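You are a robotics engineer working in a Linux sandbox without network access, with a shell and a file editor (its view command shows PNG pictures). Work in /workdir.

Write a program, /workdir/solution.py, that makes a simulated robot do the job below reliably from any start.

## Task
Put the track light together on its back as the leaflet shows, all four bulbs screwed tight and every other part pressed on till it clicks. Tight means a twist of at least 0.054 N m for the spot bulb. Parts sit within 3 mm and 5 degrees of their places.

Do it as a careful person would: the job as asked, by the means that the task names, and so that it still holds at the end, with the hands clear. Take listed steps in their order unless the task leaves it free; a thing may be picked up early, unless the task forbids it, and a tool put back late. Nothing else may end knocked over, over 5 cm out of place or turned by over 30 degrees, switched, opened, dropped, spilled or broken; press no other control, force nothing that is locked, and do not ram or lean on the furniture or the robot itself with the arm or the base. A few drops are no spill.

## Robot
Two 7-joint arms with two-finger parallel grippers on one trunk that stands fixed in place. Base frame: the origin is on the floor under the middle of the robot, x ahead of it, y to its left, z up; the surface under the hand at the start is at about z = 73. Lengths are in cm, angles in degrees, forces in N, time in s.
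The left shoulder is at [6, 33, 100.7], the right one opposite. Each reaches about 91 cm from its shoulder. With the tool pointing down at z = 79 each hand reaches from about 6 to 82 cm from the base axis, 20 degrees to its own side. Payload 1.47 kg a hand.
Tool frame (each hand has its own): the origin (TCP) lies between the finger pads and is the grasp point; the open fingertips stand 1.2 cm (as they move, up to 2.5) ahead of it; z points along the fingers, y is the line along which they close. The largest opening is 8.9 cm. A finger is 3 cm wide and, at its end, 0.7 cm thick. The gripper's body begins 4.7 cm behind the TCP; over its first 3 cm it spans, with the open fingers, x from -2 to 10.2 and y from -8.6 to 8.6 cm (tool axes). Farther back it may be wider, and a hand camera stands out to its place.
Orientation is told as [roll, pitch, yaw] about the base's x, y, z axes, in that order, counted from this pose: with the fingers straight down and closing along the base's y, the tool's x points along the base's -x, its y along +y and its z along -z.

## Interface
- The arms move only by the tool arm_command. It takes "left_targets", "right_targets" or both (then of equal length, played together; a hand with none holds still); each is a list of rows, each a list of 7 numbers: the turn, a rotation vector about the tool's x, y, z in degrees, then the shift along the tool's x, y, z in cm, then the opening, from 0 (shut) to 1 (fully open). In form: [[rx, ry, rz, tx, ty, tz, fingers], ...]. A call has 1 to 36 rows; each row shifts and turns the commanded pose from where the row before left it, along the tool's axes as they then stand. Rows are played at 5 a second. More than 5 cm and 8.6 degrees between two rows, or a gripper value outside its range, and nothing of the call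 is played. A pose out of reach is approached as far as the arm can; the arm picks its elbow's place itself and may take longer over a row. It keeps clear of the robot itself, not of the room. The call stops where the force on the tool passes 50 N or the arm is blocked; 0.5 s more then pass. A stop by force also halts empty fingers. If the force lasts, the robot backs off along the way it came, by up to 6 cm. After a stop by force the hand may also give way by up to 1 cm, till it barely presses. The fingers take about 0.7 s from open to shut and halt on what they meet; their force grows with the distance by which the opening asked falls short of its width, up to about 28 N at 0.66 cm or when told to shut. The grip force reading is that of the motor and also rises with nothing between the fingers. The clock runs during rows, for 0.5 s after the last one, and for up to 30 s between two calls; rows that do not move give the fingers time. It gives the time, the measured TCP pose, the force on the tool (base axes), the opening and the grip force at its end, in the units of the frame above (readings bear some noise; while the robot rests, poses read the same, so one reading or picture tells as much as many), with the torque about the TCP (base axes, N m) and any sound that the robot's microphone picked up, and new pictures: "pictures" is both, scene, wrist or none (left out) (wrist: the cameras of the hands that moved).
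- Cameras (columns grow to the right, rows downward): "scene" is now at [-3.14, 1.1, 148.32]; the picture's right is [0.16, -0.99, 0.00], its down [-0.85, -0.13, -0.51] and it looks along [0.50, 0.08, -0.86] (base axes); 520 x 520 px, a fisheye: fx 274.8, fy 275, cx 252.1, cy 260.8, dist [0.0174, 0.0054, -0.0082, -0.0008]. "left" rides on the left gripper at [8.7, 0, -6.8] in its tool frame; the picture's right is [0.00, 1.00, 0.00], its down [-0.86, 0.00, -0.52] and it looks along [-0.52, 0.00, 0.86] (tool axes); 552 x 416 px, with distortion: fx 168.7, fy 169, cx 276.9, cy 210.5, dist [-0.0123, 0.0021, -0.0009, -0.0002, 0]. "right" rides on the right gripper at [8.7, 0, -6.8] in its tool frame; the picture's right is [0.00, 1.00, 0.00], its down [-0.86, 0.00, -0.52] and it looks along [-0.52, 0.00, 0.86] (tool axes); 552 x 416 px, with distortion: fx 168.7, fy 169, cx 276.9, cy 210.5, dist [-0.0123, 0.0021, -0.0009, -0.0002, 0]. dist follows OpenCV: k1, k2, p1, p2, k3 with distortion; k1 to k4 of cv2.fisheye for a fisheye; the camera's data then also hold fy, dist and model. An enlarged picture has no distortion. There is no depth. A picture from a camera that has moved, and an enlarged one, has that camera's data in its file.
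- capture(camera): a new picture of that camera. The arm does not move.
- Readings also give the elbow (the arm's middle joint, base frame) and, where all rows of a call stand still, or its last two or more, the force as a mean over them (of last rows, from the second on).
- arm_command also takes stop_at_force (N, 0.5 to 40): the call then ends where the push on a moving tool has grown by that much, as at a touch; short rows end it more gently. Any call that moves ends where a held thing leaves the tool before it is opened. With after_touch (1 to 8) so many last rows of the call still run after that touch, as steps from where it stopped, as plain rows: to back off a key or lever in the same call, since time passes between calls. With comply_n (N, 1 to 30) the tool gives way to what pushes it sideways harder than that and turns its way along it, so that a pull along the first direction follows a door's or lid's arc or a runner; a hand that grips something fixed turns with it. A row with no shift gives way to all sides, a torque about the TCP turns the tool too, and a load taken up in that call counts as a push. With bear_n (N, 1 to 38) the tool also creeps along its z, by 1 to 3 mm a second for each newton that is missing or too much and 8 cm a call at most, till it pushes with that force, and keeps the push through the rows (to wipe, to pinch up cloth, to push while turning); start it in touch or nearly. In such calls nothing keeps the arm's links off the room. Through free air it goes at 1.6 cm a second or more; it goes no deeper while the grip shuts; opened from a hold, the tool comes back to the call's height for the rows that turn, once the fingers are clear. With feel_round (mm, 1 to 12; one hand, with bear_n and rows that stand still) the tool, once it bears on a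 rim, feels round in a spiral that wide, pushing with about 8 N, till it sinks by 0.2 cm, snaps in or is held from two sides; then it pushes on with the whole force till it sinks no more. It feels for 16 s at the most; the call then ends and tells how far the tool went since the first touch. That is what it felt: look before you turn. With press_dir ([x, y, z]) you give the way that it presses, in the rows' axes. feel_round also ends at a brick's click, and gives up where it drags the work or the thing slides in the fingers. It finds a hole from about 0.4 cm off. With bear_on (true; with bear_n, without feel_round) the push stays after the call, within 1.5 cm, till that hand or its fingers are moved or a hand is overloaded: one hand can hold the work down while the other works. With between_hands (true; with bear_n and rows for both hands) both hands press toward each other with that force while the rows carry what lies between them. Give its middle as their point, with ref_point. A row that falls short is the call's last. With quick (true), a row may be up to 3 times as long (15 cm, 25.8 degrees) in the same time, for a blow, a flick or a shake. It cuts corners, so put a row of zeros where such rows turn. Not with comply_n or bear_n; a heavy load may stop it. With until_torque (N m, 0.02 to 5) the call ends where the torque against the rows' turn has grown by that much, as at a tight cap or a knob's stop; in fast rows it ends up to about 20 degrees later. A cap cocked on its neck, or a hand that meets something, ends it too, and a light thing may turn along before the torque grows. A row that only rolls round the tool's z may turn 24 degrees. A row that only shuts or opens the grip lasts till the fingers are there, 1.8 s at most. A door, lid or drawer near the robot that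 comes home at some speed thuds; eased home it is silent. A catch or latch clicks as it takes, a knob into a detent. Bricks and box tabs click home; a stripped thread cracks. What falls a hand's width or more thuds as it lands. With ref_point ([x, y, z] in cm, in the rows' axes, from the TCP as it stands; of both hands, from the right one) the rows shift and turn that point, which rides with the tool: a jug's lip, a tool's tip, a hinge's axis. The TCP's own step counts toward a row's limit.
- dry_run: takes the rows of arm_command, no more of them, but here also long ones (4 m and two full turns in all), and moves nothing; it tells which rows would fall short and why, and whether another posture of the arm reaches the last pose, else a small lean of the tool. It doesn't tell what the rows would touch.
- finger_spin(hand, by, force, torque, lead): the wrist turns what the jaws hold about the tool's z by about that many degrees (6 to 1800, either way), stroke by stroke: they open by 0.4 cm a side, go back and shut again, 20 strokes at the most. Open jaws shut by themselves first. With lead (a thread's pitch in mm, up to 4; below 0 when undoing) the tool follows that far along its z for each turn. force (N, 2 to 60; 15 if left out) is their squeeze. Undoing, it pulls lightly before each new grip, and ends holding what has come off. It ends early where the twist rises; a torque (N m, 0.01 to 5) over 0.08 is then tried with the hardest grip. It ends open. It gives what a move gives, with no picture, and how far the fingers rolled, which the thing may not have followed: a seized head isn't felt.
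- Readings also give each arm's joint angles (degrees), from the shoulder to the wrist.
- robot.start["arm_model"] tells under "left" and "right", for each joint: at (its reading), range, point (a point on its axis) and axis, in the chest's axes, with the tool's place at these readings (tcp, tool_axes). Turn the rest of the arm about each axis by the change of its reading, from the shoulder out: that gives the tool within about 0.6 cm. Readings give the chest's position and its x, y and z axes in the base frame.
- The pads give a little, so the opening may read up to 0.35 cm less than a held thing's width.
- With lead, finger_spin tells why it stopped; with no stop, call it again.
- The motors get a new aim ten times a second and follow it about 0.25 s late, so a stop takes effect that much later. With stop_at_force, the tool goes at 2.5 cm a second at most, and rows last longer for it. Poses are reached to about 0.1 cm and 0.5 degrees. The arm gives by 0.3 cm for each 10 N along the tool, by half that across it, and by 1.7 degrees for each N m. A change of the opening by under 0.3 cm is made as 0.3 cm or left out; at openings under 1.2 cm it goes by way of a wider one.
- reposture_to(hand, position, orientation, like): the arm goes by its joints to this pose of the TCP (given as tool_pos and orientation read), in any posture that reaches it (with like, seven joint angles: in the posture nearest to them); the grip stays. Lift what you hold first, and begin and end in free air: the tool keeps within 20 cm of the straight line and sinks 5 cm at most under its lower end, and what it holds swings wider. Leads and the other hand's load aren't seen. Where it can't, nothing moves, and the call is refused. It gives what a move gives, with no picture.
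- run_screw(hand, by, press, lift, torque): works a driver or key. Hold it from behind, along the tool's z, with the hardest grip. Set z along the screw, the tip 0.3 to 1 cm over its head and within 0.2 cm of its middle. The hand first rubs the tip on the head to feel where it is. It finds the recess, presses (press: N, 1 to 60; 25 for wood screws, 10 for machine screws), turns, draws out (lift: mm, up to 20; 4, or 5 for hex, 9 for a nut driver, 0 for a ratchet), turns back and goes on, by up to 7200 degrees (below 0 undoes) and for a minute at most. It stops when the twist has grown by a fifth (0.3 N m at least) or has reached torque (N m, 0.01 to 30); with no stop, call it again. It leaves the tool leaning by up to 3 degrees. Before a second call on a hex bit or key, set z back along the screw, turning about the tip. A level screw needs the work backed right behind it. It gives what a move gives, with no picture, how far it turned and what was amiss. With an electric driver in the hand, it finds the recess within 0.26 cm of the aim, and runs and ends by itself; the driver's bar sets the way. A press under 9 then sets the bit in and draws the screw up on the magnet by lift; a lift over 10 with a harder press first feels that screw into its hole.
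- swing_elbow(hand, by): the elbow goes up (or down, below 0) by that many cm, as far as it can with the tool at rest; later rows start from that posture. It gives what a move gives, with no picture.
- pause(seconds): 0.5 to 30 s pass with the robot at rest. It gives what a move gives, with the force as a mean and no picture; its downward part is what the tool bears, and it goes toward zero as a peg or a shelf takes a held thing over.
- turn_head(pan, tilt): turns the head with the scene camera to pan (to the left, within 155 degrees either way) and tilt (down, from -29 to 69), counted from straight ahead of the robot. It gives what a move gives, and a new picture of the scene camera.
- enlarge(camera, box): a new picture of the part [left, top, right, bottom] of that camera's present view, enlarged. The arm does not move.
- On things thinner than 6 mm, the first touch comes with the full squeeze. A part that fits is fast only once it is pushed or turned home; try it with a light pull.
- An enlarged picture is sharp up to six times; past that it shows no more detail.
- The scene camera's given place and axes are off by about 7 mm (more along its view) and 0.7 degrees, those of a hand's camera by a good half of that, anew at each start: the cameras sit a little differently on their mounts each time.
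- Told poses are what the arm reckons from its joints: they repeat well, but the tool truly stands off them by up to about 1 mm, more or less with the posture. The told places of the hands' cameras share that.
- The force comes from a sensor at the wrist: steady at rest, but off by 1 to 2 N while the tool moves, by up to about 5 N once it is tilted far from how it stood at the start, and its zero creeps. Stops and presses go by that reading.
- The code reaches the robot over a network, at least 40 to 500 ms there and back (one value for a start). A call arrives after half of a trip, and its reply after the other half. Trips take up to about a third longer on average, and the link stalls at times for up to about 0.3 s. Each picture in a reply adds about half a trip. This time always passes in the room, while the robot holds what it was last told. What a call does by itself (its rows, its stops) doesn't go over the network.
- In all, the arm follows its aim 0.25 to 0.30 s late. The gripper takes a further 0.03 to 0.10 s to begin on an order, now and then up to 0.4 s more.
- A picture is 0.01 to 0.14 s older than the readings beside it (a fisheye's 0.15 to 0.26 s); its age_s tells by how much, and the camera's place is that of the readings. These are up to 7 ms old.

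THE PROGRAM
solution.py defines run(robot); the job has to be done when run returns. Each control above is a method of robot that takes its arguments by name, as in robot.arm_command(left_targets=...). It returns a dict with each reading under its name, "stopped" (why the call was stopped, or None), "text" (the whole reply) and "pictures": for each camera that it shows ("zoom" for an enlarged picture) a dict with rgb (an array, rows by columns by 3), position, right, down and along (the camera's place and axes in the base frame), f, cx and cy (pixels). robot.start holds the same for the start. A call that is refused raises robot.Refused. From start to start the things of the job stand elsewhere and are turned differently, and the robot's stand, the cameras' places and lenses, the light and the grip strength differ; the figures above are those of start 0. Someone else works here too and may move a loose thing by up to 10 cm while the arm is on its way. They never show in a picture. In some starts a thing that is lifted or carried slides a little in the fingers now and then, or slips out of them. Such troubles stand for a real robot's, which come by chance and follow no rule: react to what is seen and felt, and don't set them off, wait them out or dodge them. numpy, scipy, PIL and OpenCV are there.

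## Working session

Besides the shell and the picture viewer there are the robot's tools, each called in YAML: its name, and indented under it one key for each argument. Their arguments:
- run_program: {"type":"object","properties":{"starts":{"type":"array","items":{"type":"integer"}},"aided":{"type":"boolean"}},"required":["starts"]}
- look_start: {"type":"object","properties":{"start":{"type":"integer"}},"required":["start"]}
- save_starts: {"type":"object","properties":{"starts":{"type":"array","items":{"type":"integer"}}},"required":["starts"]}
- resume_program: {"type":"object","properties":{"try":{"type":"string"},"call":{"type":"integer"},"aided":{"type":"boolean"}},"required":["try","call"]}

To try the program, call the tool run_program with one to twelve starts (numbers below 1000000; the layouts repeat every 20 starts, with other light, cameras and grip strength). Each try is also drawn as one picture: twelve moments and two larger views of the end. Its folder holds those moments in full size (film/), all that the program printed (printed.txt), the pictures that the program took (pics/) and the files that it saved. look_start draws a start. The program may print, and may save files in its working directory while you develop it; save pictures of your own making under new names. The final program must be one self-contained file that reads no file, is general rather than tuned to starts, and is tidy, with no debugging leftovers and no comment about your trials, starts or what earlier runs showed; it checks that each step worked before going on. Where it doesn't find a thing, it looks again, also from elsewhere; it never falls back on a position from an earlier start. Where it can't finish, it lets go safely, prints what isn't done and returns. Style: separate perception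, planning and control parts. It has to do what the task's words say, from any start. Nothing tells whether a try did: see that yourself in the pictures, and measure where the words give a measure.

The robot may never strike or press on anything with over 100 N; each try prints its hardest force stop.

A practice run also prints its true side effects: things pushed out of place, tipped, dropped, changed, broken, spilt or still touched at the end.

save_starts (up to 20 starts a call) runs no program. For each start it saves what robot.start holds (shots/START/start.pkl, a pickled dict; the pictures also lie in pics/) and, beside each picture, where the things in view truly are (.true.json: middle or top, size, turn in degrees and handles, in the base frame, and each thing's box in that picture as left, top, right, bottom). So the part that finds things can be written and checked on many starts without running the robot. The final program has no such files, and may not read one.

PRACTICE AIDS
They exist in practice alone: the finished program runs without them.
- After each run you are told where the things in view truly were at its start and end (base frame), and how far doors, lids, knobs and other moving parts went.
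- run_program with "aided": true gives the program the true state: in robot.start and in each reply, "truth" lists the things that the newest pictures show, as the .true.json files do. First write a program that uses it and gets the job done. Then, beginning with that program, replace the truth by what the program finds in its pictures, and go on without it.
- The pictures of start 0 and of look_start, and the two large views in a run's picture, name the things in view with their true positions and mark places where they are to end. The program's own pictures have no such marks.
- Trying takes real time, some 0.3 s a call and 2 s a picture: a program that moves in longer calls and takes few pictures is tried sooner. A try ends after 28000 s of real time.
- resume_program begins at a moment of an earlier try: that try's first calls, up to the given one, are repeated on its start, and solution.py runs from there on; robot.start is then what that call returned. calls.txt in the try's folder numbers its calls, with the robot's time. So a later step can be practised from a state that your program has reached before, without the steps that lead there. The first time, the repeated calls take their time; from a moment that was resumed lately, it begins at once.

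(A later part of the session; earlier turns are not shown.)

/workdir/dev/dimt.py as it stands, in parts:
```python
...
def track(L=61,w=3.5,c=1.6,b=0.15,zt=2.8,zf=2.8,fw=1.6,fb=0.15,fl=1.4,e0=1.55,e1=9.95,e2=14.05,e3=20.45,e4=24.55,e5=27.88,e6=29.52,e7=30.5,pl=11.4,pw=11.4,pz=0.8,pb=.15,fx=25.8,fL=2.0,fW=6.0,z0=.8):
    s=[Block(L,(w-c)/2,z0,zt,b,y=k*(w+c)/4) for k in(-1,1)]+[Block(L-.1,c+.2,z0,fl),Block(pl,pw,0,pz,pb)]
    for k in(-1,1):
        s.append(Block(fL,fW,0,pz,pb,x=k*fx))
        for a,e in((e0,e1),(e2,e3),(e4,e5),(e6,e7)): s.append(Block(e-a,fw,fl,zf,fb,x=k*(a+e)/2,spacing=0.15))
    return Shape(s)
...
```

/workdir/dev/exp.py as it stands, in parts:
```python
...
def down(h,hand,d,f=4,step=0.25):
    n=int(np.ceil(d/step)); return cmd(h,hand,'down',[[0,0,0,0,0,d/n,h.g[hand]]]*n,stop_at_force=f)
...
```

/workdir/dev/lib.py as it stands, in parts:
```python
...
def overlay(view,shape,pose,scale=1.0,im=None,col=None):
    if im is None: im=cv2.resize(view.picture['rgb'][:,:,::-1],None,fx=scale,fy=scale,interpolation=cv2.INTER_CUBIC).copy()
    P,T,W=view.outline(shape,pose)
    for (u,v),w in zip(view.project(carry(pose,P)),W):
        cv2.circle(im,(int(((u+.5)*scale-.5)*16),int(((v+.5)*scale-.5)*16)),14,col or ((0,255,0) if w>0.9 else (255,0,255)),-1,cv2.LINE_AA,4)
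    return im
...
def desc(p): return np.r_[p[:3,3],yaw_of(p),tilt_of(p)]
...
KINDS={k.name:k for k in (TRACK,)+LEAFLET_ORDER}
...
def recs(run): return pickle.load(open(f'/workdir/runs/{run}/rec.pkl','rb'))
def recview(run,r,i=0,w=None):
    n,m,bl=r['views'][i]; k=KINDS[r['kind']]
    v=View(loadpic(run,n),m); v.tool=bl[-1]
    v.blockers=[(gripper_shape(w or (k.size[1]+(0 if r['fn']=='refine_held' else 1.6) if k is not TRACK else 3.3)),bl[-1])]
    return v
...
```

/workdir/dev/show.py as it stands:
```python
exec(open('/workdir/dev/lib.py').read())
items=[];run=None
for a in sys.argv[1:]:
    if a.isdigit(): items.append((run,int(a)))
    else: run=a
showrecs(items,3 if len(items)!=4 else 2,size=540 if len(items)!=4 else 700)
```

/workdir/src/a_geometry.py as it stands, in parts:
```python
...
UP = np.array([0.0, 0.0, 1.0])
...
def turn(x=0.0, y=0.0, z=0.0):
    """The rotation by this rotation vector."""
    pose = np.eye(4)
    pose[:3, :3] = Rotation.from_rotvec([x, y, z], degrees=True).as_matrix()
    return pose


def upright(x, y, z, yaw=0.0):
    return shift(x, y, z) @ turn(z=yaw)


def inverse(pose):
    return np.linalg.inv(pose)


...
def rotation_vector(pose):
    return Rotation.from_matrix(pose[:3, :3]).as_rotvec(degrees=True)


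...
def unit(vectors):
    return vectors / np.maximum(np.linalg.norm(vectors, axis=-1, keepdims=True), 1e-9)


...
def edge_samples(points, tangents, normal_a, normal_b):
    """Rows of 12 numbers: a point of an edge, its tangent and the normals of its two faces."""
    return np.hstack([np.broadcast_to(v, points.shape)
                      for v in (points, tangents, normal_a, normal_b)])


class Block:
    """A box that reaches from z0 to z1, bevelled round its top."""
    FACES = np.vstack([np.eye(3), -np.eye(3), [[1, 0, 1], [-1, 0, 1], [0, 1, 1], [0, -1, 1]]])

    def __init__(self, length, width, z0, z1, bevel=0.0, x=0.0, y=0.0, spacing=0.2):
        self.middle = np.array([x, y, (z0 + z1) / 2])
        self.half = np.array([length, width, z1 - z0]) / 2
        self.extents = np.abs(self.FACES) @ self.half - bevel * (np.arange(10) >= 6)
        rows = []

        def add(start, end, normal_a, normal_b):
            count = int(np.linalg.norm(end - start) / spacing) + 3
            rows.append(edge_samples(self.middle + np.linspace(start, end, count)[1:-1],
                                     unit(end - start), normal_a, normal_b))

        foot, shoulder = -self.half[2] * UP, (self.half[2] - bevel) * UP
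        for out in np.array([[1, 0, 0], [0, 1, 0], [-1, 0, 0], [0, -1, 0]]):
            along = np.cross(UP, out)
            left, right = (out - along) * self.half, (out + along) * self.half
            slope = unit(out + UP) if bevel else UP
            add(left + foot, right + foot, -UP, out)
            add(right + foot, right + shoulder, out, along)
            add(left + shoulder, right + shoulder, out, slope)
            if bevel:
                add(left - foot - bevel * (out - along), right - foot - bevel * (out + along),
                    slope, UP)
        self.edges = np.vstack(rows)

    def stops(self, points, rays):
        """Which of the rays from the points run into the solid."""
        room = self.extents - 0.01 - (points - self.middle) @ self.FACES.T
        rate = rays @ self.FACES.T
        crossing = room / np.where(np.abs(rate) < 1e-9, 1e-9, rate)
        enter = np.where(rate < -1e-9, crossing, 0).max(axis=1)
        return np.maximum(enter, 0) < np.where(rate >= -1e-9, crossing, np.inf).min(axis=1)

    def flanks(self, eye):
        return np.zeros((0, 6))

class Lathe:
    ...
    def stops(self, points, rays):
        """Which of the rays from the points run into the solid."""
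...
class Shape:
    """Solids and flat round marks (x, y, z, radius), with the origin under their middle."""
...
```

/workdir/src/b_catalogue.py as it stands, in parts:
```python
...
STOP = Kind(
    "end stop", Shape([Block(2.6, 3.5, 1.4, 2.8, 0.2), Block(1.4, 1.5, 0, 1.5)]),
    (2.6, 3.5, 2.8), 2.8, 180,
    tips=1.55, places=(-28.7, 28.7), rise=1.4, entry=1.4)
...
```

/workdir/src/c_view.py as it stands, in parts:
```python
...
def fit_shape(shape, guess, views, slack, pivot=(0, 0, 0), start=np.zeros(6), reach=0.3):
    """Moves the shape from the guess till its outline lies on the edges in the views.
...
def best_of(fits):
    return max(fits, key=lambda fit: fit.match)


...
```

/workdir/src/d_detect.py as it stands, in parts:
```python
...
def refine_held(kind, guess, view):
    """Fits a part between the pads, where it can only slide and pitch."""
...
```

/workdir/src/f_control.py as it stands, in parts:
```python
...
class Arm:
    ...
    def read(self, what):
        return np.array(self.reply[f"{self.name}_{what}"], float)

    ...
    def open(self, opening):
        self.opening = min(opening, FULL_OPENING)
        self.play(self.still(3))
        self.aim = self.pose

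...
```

```bash
cd /workdir && awk '$1>=108 && $1<=184' runs/017_start5/log.txt | cut -c1-230 | sed 's/stopped in row/STOP/; s/the force on the tool changed by as much as was asked.*/force/' 
```

```text
 110.1 #53    . l arm_ 11  [65.89, 33.99, 88.25] [0.0, 0.8, 90.3] F [0.1, -0.5, -0.3] T [0.07, 0.02, 0.0] w 3.47 q [-12, 29, 13, 91, -6, 59, -86]
 110.1 #54 held <65.84 34.09 84.16 y90.2 t-0.2,0.2> m=0.90 change <0.04 0.04 -0.05 y-0.0 t-0.2,0.0>
 110.1 #55 base track <65.85 1.70 74.75 y89.9 t0.0,0.0> m=0.76 change [-0.02 -0.03 0.04]
 113.8 #56    . l arm_ 9  [65.9, 30.36, 83.35] [0.1, 0.3, 89.9] F [0.1, -0.3, 0.3] T [0.06, 0.0, 0.01] w 3.47 q [-8, 33, 13, 93, -8, 53, -82]
 115.1 #57    . l arm_ 3  [65.99, 30.27, 82.89] [0.1, 0.3, 89.9] F [0.1, -0.2, -0.4] T [0.04, 0.01, 0.01] w 3.47 q [-8, 34, 13, 93, -9, 53, -82]
 116.4 #58    . l arm_ 3  [65.94, 30.4, 82.37] [0.1, 0.3, 89.9] F [-0.4, -0.2, 0.1] T [0.04, -0.05, 0.01] w 3.47 q [-8, 34, 13, 94, -9, 52, -82]
 117.7 #59    . l arm_ 3  [66.0, 30.28, 82.07] [0.1, 0.3, 89.9] F [0.0, -0.2, 0.1] T [0.05, 0.0, 0.01] w 3.47 q [-8, 35, 13, 94, -9, 52, -81]
 117.7 #59 lined up [0.05 -0.05 1.83]
 119.7 #60    . l arm_ 10 {'stop_at_force': 6} [66.0, 30.34, 81.18] [0.2, 0.3, 89.9] F [-0.5, -0.1, 0.8] T [0.09, 0.01, 0.01] w 3.47 q [-8, 35, 13, 94, -9, 51, -81] STOP 6 (left hand): the force on the tool changed by as
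 119.7 #60 touch 0.94 off [0.04 0.01] False
 122.4 #61    . l arm_ 10 {'bear_n': 25.0, 'comply_n': 3} [66.0, 30.38, 81.17] [-0.2, 0.6, 90.0] F [-3.8, 1.1, 25.2] T [0.02, 0.19, 0.04] w 3.47 q [-8, 35, 13, 94, -9, 50, -81]
 122.4 #61 press 0.93 off [0.07 0.03] False
 122.4 #61 PRINT end stop didn't go in
 124.7 #62    . l arm_ 8  [65.46, 33.81, 86.37] [1.3, 0.6, 89.6] F [0.1, -0.1, 0.3] T [0.02, 0.02, 0.01] w 3.47 q [-12, 31, 13, 92, -7, 58, -86]
 124.7 #63 held <65.32 33.91 82.25 y89.5 t1.2,-0.1> m=0.89 change <0.01 -0.00 -0.01 y-0.0 t-0.1,-0.0>
 124.7 #64 base track <65.70 1.73 74.74 y90.5 t0.0,0.0> m=0.72 change [-0.45 0.03 -0.00]
 128.4 #65    . l arm_ 9  [65.5, 30.36, 83.32] [0.2, 0.7, 90.7] F [0.0, -0.1, -0.2] T [0.02, 0.0, 0.0] w 3.47 q [-9, 33, 13, 95, -8, 53, -81]
 129.7 #66    . l arm_ 3  [65.53, 30.47, 82.88] [0.2, 0.7, 90.7] F [-0.3, -0.4, -0.2] T [0.07, -0.05, 0.01] w 3.47 q [-9, 33, 13, 95, -8, 52, -81]
 131.0 #67    . l arm_ 3  [65.55, 30.39, 82.46] [0.2, 0.7, 90.6] F [-0.1, -0.5, 0.0] T [0.08, -0.02, 0.01] w 3.47 q [-9, 33, 13, 95, -8, 52, -81]
 132.3 #68    . l arm_ 3  [65.45, 30.32, 82.02] [0.2, 0.7, 90.6] F [-0.2, -0.4, 0.0] T [0.06, -0.04, 0.02] w 3.47 q [-9, 34, 13, 95, -8, 51, -81]
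 132.3 #68 lined up [-0.06 -0.05 1.77]
 134.2 #69    . l arm_ 10 {'stop_at_force': 6} [65.53, 30.39, 81.17] [0.2, 0.7, 90.7] F [0.3, 0.0, 0.0] T [0.08, 0.04, 0.01] w 3.47 q [-9, 35, 13, 95, -9, 50, -81] STOP 6 (left hand): the force on the tool changed by as 
 134.2 #69 touch 0.92 off [0.02 0.02] False
 136.9 #70    . l arm_ 10 {'bear_n': 25.0, 'comply_n': 3} [65.41, 30.48, 80.01] [0.3, 0.2, 91.0] F [2.3, 1.2, 10.0] T [0.2, -0.04, 0.06] w 3.47 q [-8, 36, 13, 96, -9, 49, -80] heard: snap
 136.9 #70 press -0.24 off [-0.11 0.15] True
 138.9 #71    . l arm_ 3  [65.41, 30.48, 80.02] [0.2, 0.2, 91.0] F [0.2, -0.7, 0.1] T [0.12, 0.02, 0.01] w 5.08 q [-8, 35, 13, 96, -9, 49, -80]
 140.6 #72    . l arm_ 5  [64.99, 30.47, 82.21] [1.0, 0.5, 90.7] F [0.1, -0.6, -0.1] T [0.11, 0.01, 0.01] w 5.08 q [-9, 33, 13, 95, -8, 52, -81]
 140.6 #73 inspect <65.37 30.53 76.06 y90.8 t-0.0,-0.0> m=0.82 off [-0.09 0.10 -0.08]
 140.6 #73 DONE end stop 28.70
 140.6 #73 ===== end stop <70.81 -35.74 74.70 y90.4 t-0.0,-0.0> -28.70 -1
 144.6 #74    . l arm_ 14  [42.89, 29.97, 104.94] [-0.1, -0.2, 89.9] F [0.2, -0.7, 0.1] T [0.11, 0.02, 0.0] w 5.08 q [-12, -22, 14, 124, 5, 76, -90]
 148.3 #75    . r arm_ 15  [70.81, -35.72, 80.85] [0.1, -0.2, -89.9] F [-0.1, 0.0, 0.5] T [-0.01, -0.01, -0.01] w 5.08 q [11, 46, -18, 78, 15, 58, -101]
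 148.3 #76 above <70.81 -35.85 74.75 y90.1 t-0.0,0.0> m=0.90
 149.6 #77    . r arm_ 1  [70.86, -35.82, 81.01] [0.0, 0.3, -89.9] F [-0.1, -0.1, 0.3] T [0.0, 0.01, -0.01] w 5.08 q [10, 46, -18, 77, 16, 58, -101]
 151.5 #78    . r arm_ 6 {'stop_at_force': 10} [70.8, -35.85, 78.73] [-0.1, 0.3, -89.9] F [0.0, -0.1, 0.3] T [0.0, 0.01, -0.01] w 5.08 q [10, 48, -18, 78, 16, 56, -101]
 151.5 #79 between <70.81 -35.85 74.73 y89.8 t-0.0,0.0> m=0.85 tool <70.80 -35.85 78.73 y-89.9 t0.1,-0.3>
 154.6 #80    . r arm_ 8  [70.8, -35.85, 78.76] [0.0, 0.3, -89.9] F [0.0, 0.0, 0.4] T [0.0, 0.0, -0.01] w 3.47 q [10, 48, -18, 78, 16, 56, -101]
 154.6 #80 shut 3.47
 157.6 #81    . r arm_ 11  [65.92, -30.46, 88.14] [-0.1, 0.3, -89.4] F [0.0, -0.2, -0.1] T [0.01, 0.0, -0.01] w 3.47 q [18, 31, -20, 91, 12, 60, -95]
 157.6 #82 held <65.84 -30.52 84.03 y90.6 t0.1,0.3> m=0.87 change <0.03 0.07 -0.06 y0.0 t0.2,-0.1>
 157.6 #83 base track <65.25 1.78 74.78 y90.7 t0.0,0.0> m=0.33 change [-0.33 0.06 0.04]
 157.6 #83 PRINT end stop: the track isn't seen where it should be
 160.3 #84    . r arm_ 3  [65.93, -30.47, 88.14] [-0.1, 0.3, -89.4] F [-0.1, -0.1, 0.1] T [0.01, -0.01, -0.01] w 8.87 q [18, 31, -20, 91, 12, 60, -95]
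 162.7 #85    . r arm_ 8  [62.05, -34.47, 98.85] [-0.1, -0.3, -89.9] F [-0.1, -0.1, 0.1] T [0.0, -0.02, -0.02] w 8.87 q [17, 18, -22, 91, 6, 71, -96]
 162.7 #86 found end stop <70.58 -33.36 74.86 y103.7 t0.0,-0.0> m=0.45
 162.7 #86 ===== end stop <70.58 -33.36 74.86 y103.7 t0.0,-0.0> -28.70 -1
 166.6 #87    . r arm_ 11  [70.61, -33.27, 81.09] [0.3, 0.0, -76.2] F [0.2, -0.2, 0.3] T [0.02, 0.03, -0.01] w 5.08 q [11, 45, -16, 79, 14, 57, -111]
 166.6 #88 above <70.85 -32.73 74.79 y104.5 t-0.0,0.0> m=0.23
 166.6 #88 PRINT end stop: it isn't where it was
 170.4 #89    . r arm_ 13  [61.98, -37.36, 98.81] [-0.1, 0.3, -89.9] F [0.0, 0.0, 0.1] T [-0.01, 0.0, -0.02] w 5.08 q [13, 18, -21, 91, 7, 71, -99]
 170.4 #90 found end stop <70.58 -33.54 74.85 y104.0 t-0.0,-0.0> m=0.49
 170.4 #90 ===== end stop <70.58 -33.54 74.85 y104.0 t-0.0,-0.0> -28.70 -1
 174.4 #91    . r arm_ 11  [70.62, -33.64, 81.11] [-0.1, -0.3, -76.3] F [-0.1, -0.3, 0.3] T [0.03, -0.01, -0.02] w 5.08 q [10, 45, -15, 79, 12, 57, -111]
 174.4 #92 above <71.41 -33.41 74.80 y13.2 t0.0,-0.0> m=0.29
 174.4 #92 PRINT end stop: it isn't where it was
 178.2 #93    . r arm_ 13  [61.98, -37.65, 98.82] [-0.1, 0.3, -89.8] F [0.1, -0.1, -0.1] T [0.0, 0.01, -0.02] w 5.08 q [14, 18, -23, 91, 7, 71, -100]
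 178.2 #94 found end stop <70.57 -33.58 74.82 y103.8 t-0.0,-0.0> m=0.44
 178.2 #94 ===== end stop <70.57 -33.58 74.82 y103.8 t-0.0,-0.0> -28.70 -1
 182.1 #95    . r arm_ 11  [70.62, -33.64, 81.07] [0.2, 0.0, -76.4] F [0.1, -0.4, 0.2] T [0.05, 0.01, -0.01] w 5.08 q [11, 45, -16, 79, 13, 57, -111]
 182.1 #96 above <71.42 -33.41 74.81 y13.1 t0.0,-0.0> m=0.29
 182.1 #96 PRINT end stop: it isn't where it was
 182.1 #96 ===== power connector <63.00 39.22 74.59 y90.2 t-0.0,0.0> 0.00 1
```

```bash
cd /workdir && python3 dev/show.py 017_start5 83 86 88 92 && grep '#63 ' runs/016_start0/log.txt | head -1 | cut -c200-700; awk '$1>=290 && $1<=520' runs/017_start5/log.txt | cut -c1-200 | grep -v '   \. ' | grep -v shut
```

```text
ince the first touch: [-0.2, -0.14, 0.03] stopped in row 5 (left hand): it sank and bears again, or is held from two sides; the commanded pose is now the measured one
 291.2 #154 inspect <66.44 -20.77 76.38 y91.2 t-1.4,0.2> m=0.84 off [0.00 -0.06 0.18]
 298.6 #159 tips touch 0.23
 301.8 #160 tips pressed -0.01 True
 303.2 #161 PRINT adapter: it slipped out of the fingers
 303.2 #161 ===== adapter <66.44 -20.77 76.38 y91.2 t-1.4,0.2> -22.50 -1
 304.9 #163 above <66.62 -22.54 74.84 y90.2 t-0.0,0.0> m=0.23
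 304.9 #163 PRINT adapter: it isn't where it was
 307.9 #165 found end stop <70.55 -32.92 74.89 y104.0 t0.0,-0.0> m=0.46
 328.4 #174 ===== adapter <54.42 25.74 74.66 y89.8 t-0.0,-0.0> 22.50 1
 332.3 #176 above <54.45 25.74 74.71 y89.8 t0.0,-0.0> m=0.85
 337.6 #179 between <54.47 25.74 74.68 y89.8 t0.0,-0.0> m=0.82 tool <54.48 25.82 78.88 y90.0 t0.1,-0.0>
 344.1 #182 held <65.45 27.77 84.10 y90.9 t-0.4,0.2> m=0.78 change <-0.02 0.02 -0.02 y-0.0 t0.4,-0.1>
 344.1 #183 base track <65.88 1.74 74.77 y91.0 t0.0,0.0> m=0.78 change [-0.08 -0.04 -0.03]
 352.1 #187 lined up [-0.01 -0.02 1.81]
 354.2 #188 touch 0.75 off [0.02 0.01] False
 356.9 #189 press -0.11 off [0.02 -0.01] True
 360.9 #192 inspect <65.50 24.30 76.08 y90.7 t0.1,-0.2> m=0.81 off [0.01 0.06 -0.09]
 360.9 #192 DONE adapter 22.50
 383.6 #203 ===== adapter <54.48 -13.30 74.67 y90.4 t-0.0,0.0> -22.50 -1
 388.3 #205 above <54.51 -13.27 74.76 y90.1 t-0.0,0.0> m=0.85
 393.7 #208 between <54.51 -13.31 74.71 y90.0 t-0.0,0.0> m=0.80 tool <54.56 -13.30 78.90 y-89.8 t0.1,-0.2>
 400.3 #211 held <66.23 -24.25 83.24 y90.6 t-0.0,-0.2> m=0.75 change <0.09 0.06 0.01 y-0.1 t-0.3,0.0>
 400.3 #212 base track <65.98 1.78 74.83 y91.1 t0.0,0.0> m=0.43 change [0.15 0.04 0.06]
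 405.1 #214 PRINT adapter: stopped in row 2 (right hand): the force on the tool passed its limit at 73 N (the readings are from after the stop); the commanded pose is now the measured one
 409.7 #217 found adapter <70.28 -28.05 74.76 y93.4 t-0.0,-0.0> m=0.63
 429.9 #226 ===== adapter <54.46 16.74 74.64 y89.8 t-0.0,-0.0> 12.00 1
 434.4 #228 above <54.46 16.74 74.69 y89.8 t0.0,-0.0> m=0.84
 439.7 #231 between <54.46 16.76 74.67 y89.8 t0.0,-0.0> m=0.81 tool <54.45 16.78 78.79 y89.8 t0.0,0.1>
 446.4 #234 held <65.67 17.24 85.54 y90.9 t0.1,-0.1> m=0.76 change <-0.04 0.02 0.03 y-0.1 t0.1,-0.0>
 446.4 #235 base track <65.89 1.77 74.79 y91.0 t0.0,0.0> m=0.79 change [-0.07 -0.02 -0.03]
 454.5 #239 lined up [0.04 -0.07 1.77]
 456.6 #240 touch 0.65 off [0.04 -0.00] False
 459.4 #241 press -0.12 off [0.03 0.02] True
 463.5 #244 inspect <65.70 13.81 76.09 y90.8 t0.1,-0.2> m=0.80 off [0.02 0.04 -0.10]
 463.5 #244 DONE adapter 12.00
 487.7 #255 ===== adapter <70.28 -28.05 74.76 y93.4 t-0.0,-0.0> -22.50 -1
 491.8 #257 above <70.28 -28.10 74.76 y93.6 t-0.0,0.0> m=0.84
 497.3 #259 touched on the way down
 500.3 #262 above <70.27 -28.11 74.77 y93.6 t-0.0,0.0> m=0.85
 505.7 #264 touched on the way down
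 508.7 #267 above <70.30 -28.11 74.77 y93.6 t-0.0,0.0> m=0.87
 514.1 #269 touched on the way down
 515.8 #270 PRINT adapter: it couldn't be gripped
 515.8 #270 ===== holder <45.39 16.98 74.66 y0.0 t0.0,-0.0> 22.50 1
```

View /tmp/m.png

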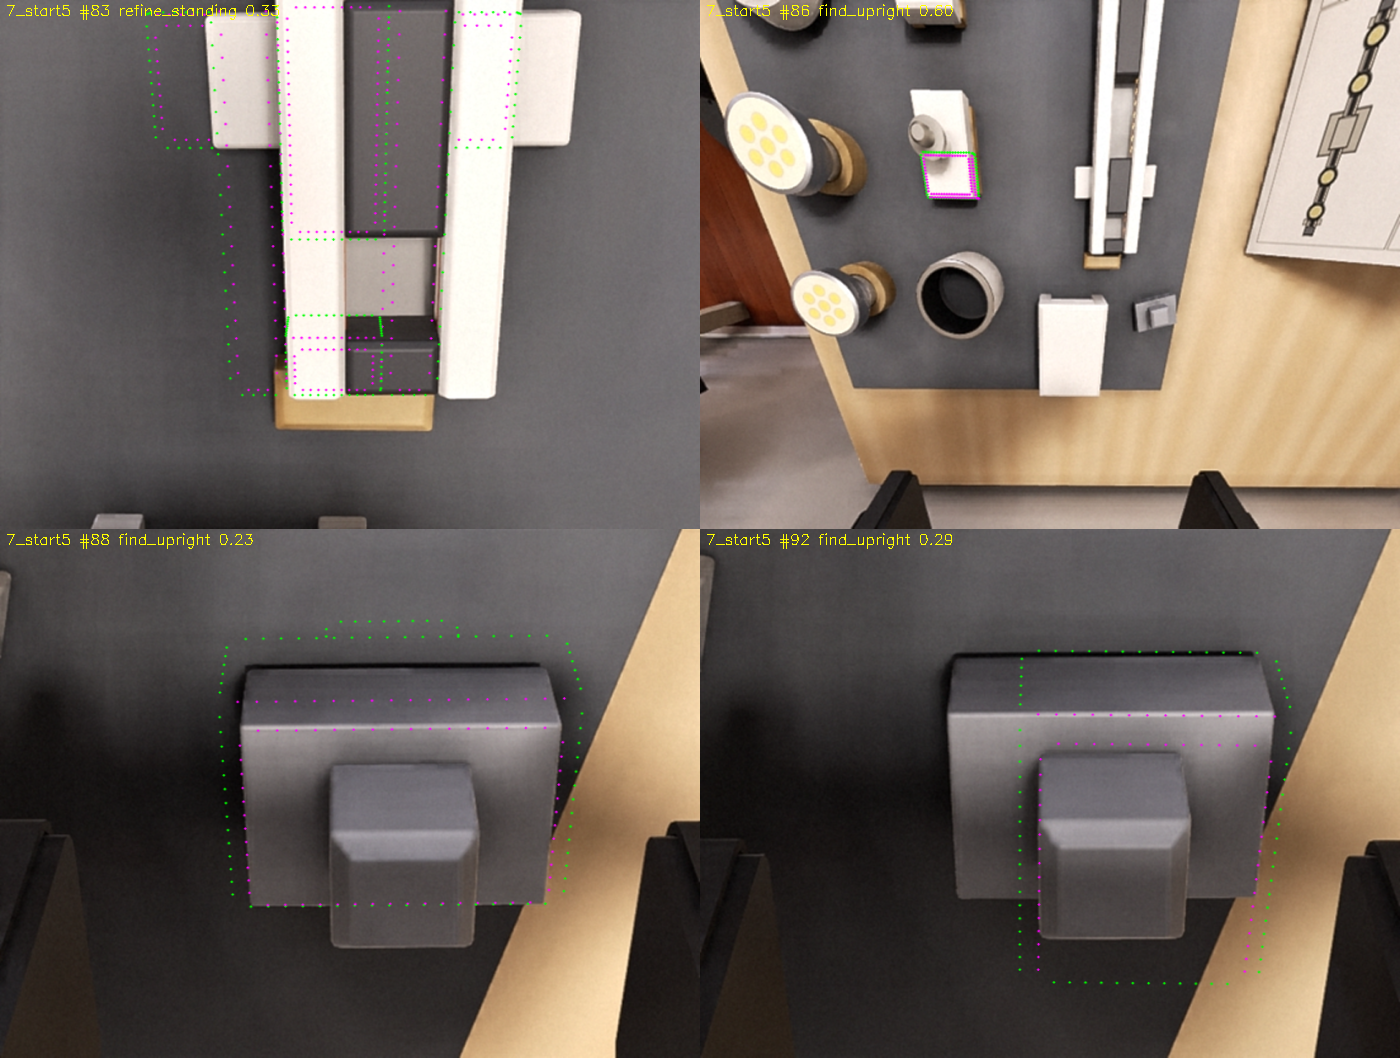

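```bash
cd /workdir && awk '$1>=272 && $1<=304' runs/017_start5/log.txt | cut -c1-230 | sed 's/stopped in row/STOP/; s/the force on the tool changed by as much as was asked.*/force/; s/ q \[[^]]*\]//'; echo; awk '$1>=860 && $1<=877' runs/017_start0/log.txt | cut -c1-230 | sed 's/stopped in row/STOP/; s/ q \[[^]]*\]//';  grep -E 'fing' runs/017_start0/log.txt | grep '   \. ' | cut -c1-420; awk '$1>=515 && $1<=812' runs/017_start5/log.txt | grep -E 'touch|press|spun|inspect' | cut -c1-110
```

```text
 274.0 #143    . r arm_ 12  [66.35, -24.16, 88.33] [-0.1, 0.2, -89.2] F [0.2, -0.3, 0.0] T [0.03, 0.03, -0.02] w 3.20
 274.0 #144 held <66.24 -24.27 84.12 y90.6 t0.0,-0.3> m=0.77 change <0.11 0.06 0.01 y-0.2 t-0.4,0.1>
 274.0 #145 base track <66.01 1.79 74.80 y91.1 t0.0,0.0> m=0.80 change [0.15 -0.01 0.10]
 278.1 #146    . r arm_ 9  [66.51, -20.75, 83.45] [-0.1, -0.2, -88.8] F [0.0, -0.2, 0.1] T [0.02, 0.0, -0.03] w 3.20
 279.4 #147    . r arm_ 3  [66.5, -20.62, 82.99] [-0.1, -0.2, -88.8] F [-0.1, -0.2, 0.0] T [0.03, -0.03, -0.01] w 3.20
 280.7 #148    . r arm_ 3  [66.52, -20.71, 82.55] [-0.1, -0.2, -88.8] F [0.1, -0.2, -0.1] T [0.03, 0.02, -0.02] w 3.20
 282.0 #149    . r arm_ 3  [66.52, -20.7, 82.12] [-0.1, -0.2, -88.8] F [-0.1, -0.4, 0.1] T [0.05, -0.02, -0.02] w 3.20
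 282.0 #149 lined up [0.01 -0.01 1.76]
 284.4 #150    . r arm_ 10 {'stop_at_force': 6} [66.5, -20.68, 80.66] [-0.1, -0.2, -88.8] F [1.6, 0.1, -2.8] T [0.0, -0.02, -0.02] w 3.20 STOP 9 (right hand): the force on the tool changed b
 284.4 #150 touch 0.30 off [-0.01 0.01] False
 287.1 #151    . r arm_ 10 {'bear_n': 25.0, 'comply_n': 3} [66.52, -20.7, 80.12] [0.1, 0.0, -88.8] F [-5.3, -1.9, 25.8] T [-0.1, 0.23, -0.02] w 3.20
 287.1 #151 press -0.24 off [0.03 0.00] False
 289.1 #152    . r arm_ 3  [66.53, -20.69, 80.04] [0.0, 0.0, -88.8] F [0.0, -0.2, 0.4] T [0.03, 0.01, -0.02] w 4.81
 291.2 #153    . r arm_ 7  [66.11, -20.83, 86.35] [-1.2, 0.1, -88.8] F [-0.1, 0.0, 0.2] T [-0.01, -0.02, -0.02] w 4.81
 291.2 #154 inspect <66.44 -20.77 76.38 y91.2 t-1.4,0.2> m=0.84 off [0.00 -0.06 0.18]
 293.0 #155    . r arm_ 3  [66.39, -20.81, 86.33] [-0.1, -0.1, -88.8] F [-0.1, -0.3, 0.2] T [0.05, 0.0, -0.01] w 2.29
 294.3 #156    . r arm_ 3  [66.46, -20.74, 83.7] [-0.1, -0.1, -88.8] F [0.2, -0.1, 0.3] T [0.02, 0.02, -0.02] w 2.29
 295.6 #157    . r arm_ 3  [66.39, -20.76, 83.26] [-0.1, -0.1, -88.8] F [0.1, -0.4, 0.3] T [0.05, 0.02, -0.02] w 2.29
 296.9 #158    . r arm_ 3  [66.43, -20.74, 82.72] [-0.1, -0.1, -88.8] F [0.1, -0.2, 0.5] T [0.03, 0.02, -0.02] w 2.29
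 298.6 #159    . r arm_ 7 {'stop_at_force': 6} [66.55, -20.74, 82.4] [0.2, 0.0, -88.8] F [0.0, -0.3, 1.0] T [0.05, 0.01, -0.03] w 2.29 STOP 5 (right hand): the force on the tool changed by a
 298.6 #159 tips touch 0.23
 301.8 #160    . r arm_ 10 {'bear_n': 26, 'comply_n': 3} [66.69, -20.74, 82.16] [-0.6, 0.0, -88.8] F [-4.9, -1.8, 26.7] T [0.19, 0.09, 0.0] w 2.29 heard: snap
 301.8 #160 tips pressed -0.01 True
 303.2 #161    . r arm_ 5  [66.45, -20.75, 82.2] [-0.3, 0.0, -88.9] F [0.2, -0.4, 1.2] T [0.06, -0.04, -0.03] w 2.23 STOP 2 (right hand): the held thing left the tool; the commanded pose is 
 303.2 #161 PRINT adapter: it slipped out of the fingers
 303.2 #161 ===== adapter <66.44 -20.77 76.38 y91.2 t-1.4,0.2> -22.50 -1

 860.3 #371    . l arm_ 5 {'bear_n': 8, 'comply_n': 3} [66.13, 24.26, 92.04] [0.1, -0.5, 90.1] F [-3.0, 0.1, 7.3] T [0.03, 0.18, 0.0] w 5.76
 860.3 #371 press 0.07 off [0.06 0.05] False
 862.2 #372    . l arm_ 3  [66.12, 24.26, 92.06] [0.0, -0.5, 90.1] F [-0.1, -0.1, 0.1] T [0.02, -0.02, 0.0] w 7.42
 863.9 #373    . l arm_ 5  [66.09, 24.29, 95.6] [0.0, 0.0, 90.1] F [0.0, -0.7, 0.4] T [0.1, -0.01, -0.01] w 7.42
 863.9 #374 inspect <66.12 24.24 86.66 y90.1 t0.4,-0.0> m=0.79 off [0.09 -0.02 0.11]
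 865.8 #375    . l arm_ 3  [66.09, 24.2, 96.65] [0.0, 0.0, 90.1] F [0.1, -0.5, 0.1] T [0.08, 0.0, 0.0] w 4.61
 867.0 #376    . l arm_ 3  [66.17, 24.22, 96.32] [0.0, 0.0, 90.1] F [-0.4, -0.4, 0.5] T [0.06, -0.06, -0.01] w 4.61
 868.2 #377    . l arm_ 3  [66.08, 24.29, 95.82] [0.0, 0.0, 90.1] F [-0.2, -0.1, -0.1] T [0.02, -0.04, -0.01] w 4.61
 869.5 #378    . l arm_ 3  [66.11, 24.2, 95.35] [0.0, 0.0, 90.1] F [-0.3, -0.2, -0.3] T [0.04, -0.06, -0.01] w 4.61
 871.2 #379    . l arm_ 7 {'stop_at_force': 6} [66.16, 24.21, 94.9] [0.1, 0.0, 90.1] F [-0.3, 0.0, 0.9] T [0.01, 0.02, -0.02] w 4.61 STOP 5 (left hand): the force on the tool changed by as m
 871.2 #379 tips touch 0.12
 874.4 #380    . l arm_ 10 {'bear_n': 26, 'comply_n': 3} [66.24, 24.22, 94.69] [1.5, 0.0, 90.2] F [-2.6, 0.4, 26.6] T [0.19, 0.31, -0.03] w 4.57 heard: snap
 874.4 #380 tips pressed -0.09 True
 875.8 #381    . l arm_ 5  [66.09, 24.25, 94.77] [1.1, -0.2, 90.2] F [-1.0, -0.7, 1.5] T [0.1, -0.04, -0.01] w 4.32 STOP 3 (left hand): the held thing left the tool; the commanded pose is no
 875.8 #381 PRINT shade: it slipped out of the fingers
 875.8 #381 ===== shade <66.12 24.24 86.66 y90.1 t0.4,-0.0> 22.50 1
 565.4 #294    . r fing 0 {'by': 1080, 'force': 15, 'torque': 0.07, 'lead': 3.4} [65.86, -20.76, 92.63] [-0.5, 0.6, 155.0] F [-0.6, -0.7, 0.1] T [0.08, -0.06, 0.01] w 6.88 q [14, 28, -3, 85, 2, 65, 35] fingers rolled: 713.0 strokes: 6 stopped: the twist at the wrist rose to the torque asked for
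 647.8 #313    . r fing 0 {'by': 1080, 'force': 15, 'torque': 0.07, 'lead': 3.4} [65.87, -10.26, 92.33] [0.0, -0.4, 151.6] F [-0.6, -0.6, -0.2] T [0.06, -0.05, 0.02] w 6.77 q [24, 36, -5, 72, 3, 70, 47] fingers rolled: 703.0 strokes: 6 stopped: the twist at the wrist rose to the torque asked for
 738.8 #333    . l fing 0 {'by': 1080, 'force': 15, 'torque': 0.07, 'lead': 3.4} [66.01, 24.28, 92.56] [1.0, 0.3, 153.2] F [-0.4, -0.6, -0.1] T [0.08, -0.06, -0.01] w 6.88 q [4, 28, 3, 85, 0, 66, -18] fingers rolled: 697.0 strokes: 6 stopped: the twist at the wrist rose to the torque asked for
 828.8 #352    . l fing 0 {'by': 1080, 'force': 15, 'torque': 0.07, 'lead': 3.4} [65.95, 13.78, 92.52] [-0.8, -0.5, 142.4] F [-0.1, -0.6, -0.1] T [0.08, -0.02, -0.01] w 6.88 q [14, 33, 5, 77, -4, 69, -17] fingers rolled: 698.0 strokes: 7 stopped: the twist at the wrist rose to the torque asked for
 542.8 #285 touch 0.83 off [0.00 -0.06] False
 545.5 #286 press -0.08 off [0.08 -0.08] True
 549.6 #289 inspect <65.53 24.31 82.68 y90.6 t0.0,-0.1> m=0.87 off [0.04 -0.03 0.00]
 575.4 #303 touch 0.77 off [0.05 -0.06] False
 578.1 #304 press -0.15 off [0.11 -0.09] True
 581.8 #307 inspect <65.73 13.80 82.67 y90.9 t0.1,-0.2> m=0.82 off [0.03 -0.02 -0.03]
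 607.7 #321 touch 0.70 off [0.04 -0.04] False
 609.4 #322 press 0.70 off [0.04 -0.04] False
 668.2 #323 spun 0.14 True <65.49 24.37 92.48 y151.9 t-1.0,-0.0>  tilt: [19.1, 52.2] | stops so far: 1, the ha
 671.5 #326 inspect <65.56 24.33 84.86 y30.9 t0.3,0.2> m=0.82 off [0.06 -0.00 0.02]
 698.0 #340 touch 0.68 off [0.01 -0.06] False
 699.7 #341 press 0.68 off [0.02 -0.06] False
 759.5 #342 spun 0.04 True <65.63 13.79 92.46 y154.2 t-0.3,-0.1>  tilt: [19.1, 52.2] | stops so far: 1, the ha
 762.8 #345 inspect <65.74 13.77 84.85 y27.2 t0.3,-0.2> m=0.85 off [0.05 -0.07 0.02]
 792.8 #360 touch 0.09 off [0.01 -0.04] False
 794.5 #361 press 0.08 off [0.03 -0.05] False
 798.4 #364 inspect <65.53 24.32 86.61 y91.0 t-0.0,0.3> m=0.78 off [0.00 -0.02 0.10]
 806.2 #369 tips touch 0.13
 809.0 #370 tips pressed -0.01 True
```

```bash
cd /workdir
python3 - <<'E'
p='src/a_geometry.py'; s=open(p).read()
old=s[s.index('class Block:'):s.index('    def stops(self, points, rays):\n        """Which of the rays from the points run into the solid."""\n        room')]
new='''class Block:
    """A box that reaches from z0 to z1, bevelled round its end at z1."""

    def __init__(self, length, width, z0, z1, bevel=0.0, x=0.0, y=0.0, spacing=0.2):
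        self.middle = np.array([x, y, (z0 + z1) / 2])
        self.half = np.abs([length, width, z1 - z0]) / 2
        up = np.sign(z1 - z0) * UP
        sides = np.array([[1, 0, 0], [0, 1, 0], [-1, 0, 0], [0, -1, 0]])
        self.faces = np.vstack([UP, -UP, sides, sides + up])
        self.extents = np.abs(self.faces) @ self.half - bevel * (np.arange(10) >= 6)
        rows = []

        def add(start, end, normal_a, normal_b):
            count = int(np.linalg.norm(end - start) / spacing) + 3
            rows.append(edge_samples(self.middle + np.linspace(start, end, count)[1:-1],
                                     unit(end - start), normal_a, normal_b))

        foot, shoulder = -self.half[2] * up, (self.half[2] - bevel) * up
        for out in sides:
            along = np.cross(UP, out)
            left, right = (out - along) * self.half, (out + along) * self.half
            slope = unit(out + up) if bevel else up
            add(left + foot, right + foot, -up, out)
            add(right + foot, right + shoulder, out, along)
            add(left + shoulder, right + shoulder, out, slope)
            if bevel:
                add(left - foot - bevel * (out - along), right - foot - bevel * (out + along),
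                    slope, up)
        self.edges = np.vstack(rows)

'''
s=s.replace(old,new).replace('self.FACES','self.faces')
open(p,'w').write(s)
p='src/b_catalogue.py'; s=open(p).read()
for l in '1.4','2.8','3.8':
    s=s.replace(f'Block({l}, 1.5, 0, 1.5)',f'Block({l}, 1.5, 1.5, 0, 0.2)')
open(p,'w').write(s)
E
cat dev/dims.py; cat > /tmp/t2.py <<'E'
exec(open('/workdir/dev/lib.py').read())
# the upside-down stop shows the tongue
r=[r for r in recs('017_start5') if r['views'][0][0]==92][0]; v=recview('017_start5',r)
g=upright(71.2,-33.7,74.78+2.8,104)@turn(x=180)
def fit(sh): return best_of(fit_shape(sh,g,[v],[.4,.4,.15,0,0,4],start=(x,y,0,0,0,0)) for x in (-.3,0,.3) for y in (-.3,0,.3))
for L,W,b,h in [(1.4,1.5,0,1.4),(1.4,1.5,.15,1.4),(1.4,1.5,.2,1.4),(1.4,1.5,.25,1.4),(1.5,1.5,.2,1.4),(1.3,1.5,.2,1.4),(1.4,1.4,.2,1.4),(1.4,1.55,.2,1.4),(1.4,1.5,.2,1.3),(1.4,1.5,.2,1.2),(1.4,1.5,.2,1.5)]:
    sh=Shape([Block(2.6,3.5,h,2.8,.2,spacing=.08),Block(L,W,h+.1,0,b,spacing=.08)]); f=fit(sh); print(L,W,b,h,'%.3f'%f.match,desc(f.pose))
sh=STOP.shape; f=fit(sh); cv2.imwrite('/tmp/m.png',overlay(v,sh,f.pose,1.6)[100:,200:])
E
python3 /tmp/t2.py
```

```text
exec(open('/workdir/dev/lib.py').read())
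import inspect
def stop(l=2.6,w=3.5,z0=1.2,z1=2.8,b=0.2,tl=1.5,tw=1.4): return Shape([Block(l,w,z0,z1,b),Block(tl,tw,0,z0+.2)])
def conn(l=4.4,w=3.2,z0=1.2,z1=2.7,b=0.2,d=1.2,r=0.3,zd=2.75): return Shape([Block(l,w,z0,z1,b),Block(3.0,1.4,0,z0+.2)],[(k*d,0,zd,r) for k in(-1,0,1)])
def adapter(l=5.6,w=3.2,z0=1.2,z1=3.4,b=0.2,rs=.55,c0=5.9,c1=6.5,rc=.95,rp=.45,top=8.0,rt=.3,zt=7.7): return Shape([Block(l,w,z0,z1,b),Block(4,1.4,0,z0+.2),Lathe([(0,z1-.2),(rs,z1-.2),(rs,c0),(rc,c0),(rc,c1),(rp,c1),(rp,zt),(rt,top),(0,top)])])
def cover(l=8.5,w=5.6,z1=4.2,b=0.3,t=0.9,zt=3.7): return Shape([Block(l,w,zt,z1,b)]+[Block(l,t,0,zt+.1,y=k*(w-t)/2) for k in(-1,1)])
def holder(r=2.8,r0=2.0,z0=1.0,z1=3.7,rt=2.45,top=4.8,rh=1.2,rc=1.45,zc=4.6): return Shape([Lathe([(0,0),(r0,0),(r,z0),(r,z1),(rt,z1),(rt,top),(rc,top),(rh,zc),(rh,2.5),(0,2.5)])])
def bulb(r=2.3,z1=5.3,top=7.1,rf=2.1,zb=6.9,d=1.15,rd=0.36,rb=1.1,zn=2.4): return Shape([Lathe([(0,0),(rb,0),(rb,zn),(r,z1),(r,zb),(rf,top),(0,top)])],[(0,0,top,rd)]+[(d*np.cos(a),d*np.sin(a),top,rd) for a in np.radians(np.arange(0,360,60))])
def shade(r=2.8,rr=2.9,z1=5.4,top=5.8,ri=2.5,rt=2.8,zt=5.7): return Shape([Lathe([(ri,0),(r,0),(r,z1),(rr,z1),(rr,zt),(rt,top),(ri,top)])])
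PL=dict(bulb=(45.5,26.2),holder=(45.5,16.9),adapter=(54.5,25.7),shade=(54.5,35.2),conn=(63,39.2),stop=(70.8,39.2),cover=(63.5,-36.6))
def views(k,s=0,tags=('h','g','m0','m1','m2','m3'),n=None):
    n=n or ('r' if k=='cover' else 'l'); return [V15(s,f'{n}_{k}_{t}') for t in tags]
def score(sh,groups,sig):
    num=den=0
    for vs,pose in groups:
        for v in vs:
            P,T,W=v.outline(sh,pose)
            if len(P)==0: continue
            W=np.sqrt(W)
            o,c,g=v.nearest_edges(carry(pose,P),T@pose[:3,:3].T,2.5*sig); num+=(W*(c*np.exp(-o**2/2/sig**2)-0.3)).sum(); den+=1
    return num/den
def optimise(fn,groups,fixed=(),init={},sigs=(0.08,0.04,0.025),slack=[.3,.3,.05,.01,.01,2]):
    par={k:v.default for k,v in inspect.signature(fn).parameters.items()}; par.update(init)
    for sig in sigs:
        groups=[(vs,fit_shape(fn(**par),pose,vs,slack,(0.15,.1,.06,.06)).pose) for vs,pose in groups]
        best=score(fn(**par),groups,sig)
        for k in par:
            if k in fixed: continue
            for d in (sig*.6,-sig*.6):
                moved=False
                while True:
                    q=dict(par); q[k]+=d; s=score(fn(**q),groups,sig)
                    if s<=best: break
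                    best,par,moved=s,q,True
                if moved: break
    print(fn.__name__,{k:round(v,2) for k,v in par.items()},round(best,1),[desc(p) for v,p in groups]); return par,groups
def groups_of(k,yaw=-90):
    g=[(views(k,s,('h','g')),upright(*PL[k],74.8,yaw)) for s in (5,9)]
    if k=='holder': g.insert(0,(views(k,0,('m0','m1','m2','m3')),upright(46.6,13.8,74.8,yaw)))
    else: g.insert(0,(views(k,0),upright(*PL[k],74.8,yaw)))
    return g
if __name__=='__main__':
    ims=[]
    for k in sys.argv[1:]:
        fn=globals()[k]; par,g=optimise(fn,groups_of(k)); sh=fn(**par)
        for vs,pose in ((g[1][0],g[1][1]),(g[0][0][-3:-1],g[0][1])):
            ims+=[crop(v,overlay(v,sh,pose,2),sh,pose,2,400) for v in vs]
    tile(ims,4,'/tmp/m_%s.png'%sys.argv[1])
1.4 1.5 0 1.4 0.778 [ 71.17  -33.833  77.535 -75.89  180.   ]
1.4 1.5 0.15 1.4 0.809 [ 71.169 -33.828  77.553 -75.848 180.   ]
1.4 1.5 0.2 1.4 0.748 [ 71.17  -33.831  77.544 -75.855 180.   ]
1.4 1.5 0.25 1.4 0.730 [ 71.17  -33.831  77.541 -75.862 180.   ]
1.5 1.5 0.2 1.4 0.805 [ 71.169 -33.828  77.552 -75.863 180.   ]
1.3 1.5 0.2 1.4 0.739 [ 71.17  -33.833  77.539 -75.862 180.   ]
1.4 1.4 0.2 1.4 0.616 [ 71.172 -33.835  77.537 -75.891 180.   ]
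1.4 1.55 0.2 1.4 0.814 [ 71.172 -33.832  77.54  -75.951 180.   ]
1.4 1.5 0.2 1.3 0.740 [ 71.166 -33.817  77.453 -75.844 180.   ]
1.4 1.5 0.2 1.2 0.653 [ 71.173 -33.842  77.41  -75.765 180.   ]
1.4 1.5 0.2 1.5 0.777 [ 71.155 -33.777  77.667 -75.876 180.   ]
```

View /tmp/m.png

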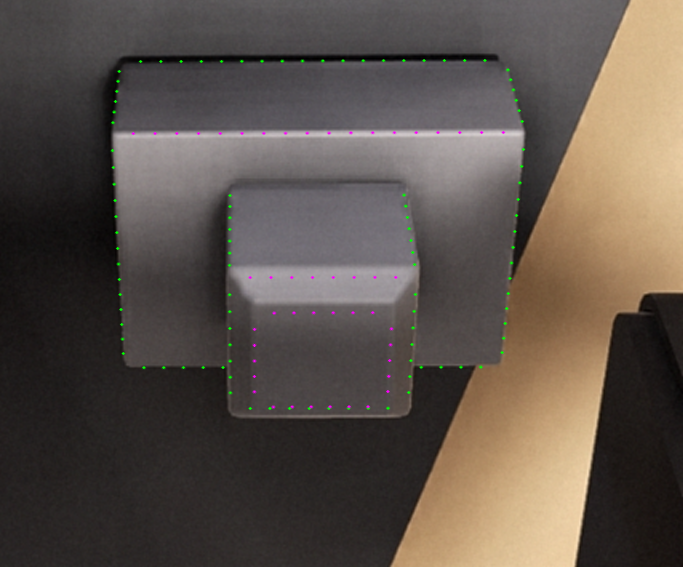

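```bash
cd /workdir && sed -i 's/Block(1.4, 1.5, 1.5, 0, 0.2)/Block(1.54, 1.54, 1.5, 0, 0.2)/; s/Block(2.8, 1.5, 1.5, 0, 0.2)/Block(2.94, 1.54, 1.5, 0, 0.2)/; s/Block(3.8, 1.5, 1.5, 0, 0.2)/Block(3.94, 1.54, 1.5, 0, 0.2)/' src/b_catalogue.py && cat > /tmp/t3.py <<'E'
exec(open('/workdir/dev/lib.py').read())
for kind in 'end stop','power connector','adapter':
  for run in '016_start0','016_start5','017_start0','017_start5':
    for r in recs(run):
        if r['fn']=='refine_held' and r['kind']==kind:
            v=recview(run,r); f=refine_held(KINDS[kind],r['guess'],v); d=inverse(r['guess'])@f.pose; d0=inverse(r['guess'])@r['out'][0][0]
            print(run,r['views'][0][0],kind,'L' if v.tool[1,0]<0 else 'R',d[:3,3],rotation_vector(d),'%.2f was %.2f'%(f.match,r['out'][0][1]),d0[:3,3])
E
python3 /tmp/t3.py
```

```text
016_start0 54 end stop L [ 0.014  0.057 -0.062] [-0.064  0.058  0.099] 0.83 was 0.89 [ 0.04   0.057 -0.074]
016_start0 80 end stop R [-0.151 -0.086 -0.027] [-0.026 -0.032 -0.074] 0.84 was 0.85 [-0.191 -0.085 -0.046]
016_start5 54 end stop L [-0.007  0.078 -0.026] [-0.058  0.002  0.076] 0.84 was 0.89 [ 0.017  0.08  -0.036]
016_start5 77 end stop R [ 0.054  0.059 -0.037] [-0.068  0.106 -0.011] 0.82 was 0.87 [ 0.035  0.063 -0.043]
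017_start0 54 end stop L [ 0.075  0.056 -0.059] [-0.079  0.088  0.12 ] 0.81 was 0.88 [ 0.105  0.055 -0.074]
017_start0 73 end stop R [-0.165 -0.085 -0.027] [ 0.028 -0.083  0.013] 0.83 was 0.84 [-0.216 -0.085 -0.053]
017_start0 82 end stop R [ 0.018 -0.003  0.014] [ 0.014 -0.099  0.038] 0.83 was 0.85 [-0.017 -0.001 -0.003]
017_start5 54 end stop L [ 0.021  0.038 -0.043] [-0.039  0.083 -0.015] 0.81 was 0.90 [ 0.041  0.04  -0.052]
017_start5 63 end stop L [-0.008 -0.003 -0.005] [-0.031  0.177 -0.033] 0.82 was 0.89 [ 0.012 -0.001 -0.014]
017_start5 82 end stop R [ 0.045  0.068 -0.05 ] [0.006 0.009 0.021] 0.82 was 0.87 [ 0.03   0.07  -0.057]
016_start0 103 power connector L [0.035 0.063 0.003] [0.006 0.031 0.262] 0.74 was 0.77 [ 0.055  0.063 -0.009]
016_start5 99 power connector L [-0.021  0.058 -0.024] [ 0.005 -0.284  0.193] 0.75 was 0.75 [-0.032  0.058 -0.017]
017_start0 101 power connector L [ 0.064  0.032 -0.045] [0.04  0.006 0.202] 0.76 was 0.80 [ 0.063  0.033 -0.044]
017_start5 106 power connector L [-0.006  0.032 -0.014] [ 0.072 -0.251 -0.152] 0.67 was 0.69 [-0.012  0.031 -0.01 ]
017_start0 139 adapter R [-0.1   -0.073  0.026] [-0.091 -0.279  0.153] 0.77 was 0.76 [-0.114 -0.072  0.026]
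017_start0 157 adapter R [-0.095 -0.074  0.012] [-0.086 -0.23   0.213] 0.72 was 0.73 [-0.111 -0.073  0.018]
017_start0 177 adapter L [ 0.028  0.009 -0.014] [-0.218  0.374  0.316] 0.82 was 0.82 [ 0.028  0.009 -0.014]
017_start0 195 adapter L [ 0.065  0.021 -0.027] [-0.077  0.172  0.138] 0.79 was 0.79 [ 0.065  0.021 -0.027]
017_start5 144 adapter R [0.111 0.063 0.005] [-0.114 -0.379 -0.22 ] 0.77 was 0.77 [0.111 0.063 0.005]
017_start5 182 adapter L [-0.021  0.025 -0.023] [ 0.071  0.393 -0.015] 0.78 was 0.78 [-0.021  0.025 -0.023]
017_start5 211 adapter R [0.093 0.064 0.008] [-0.022 -0.318 -0.099] 0.75 was 0.75 [0.093 0.064 0.008]
017_start5 234 adapter L [-0.04   0.021  0.026] [ 0.011  0.1   -0.096] 0.76 was 0.76 [-0.04   0.021  0.026]
```

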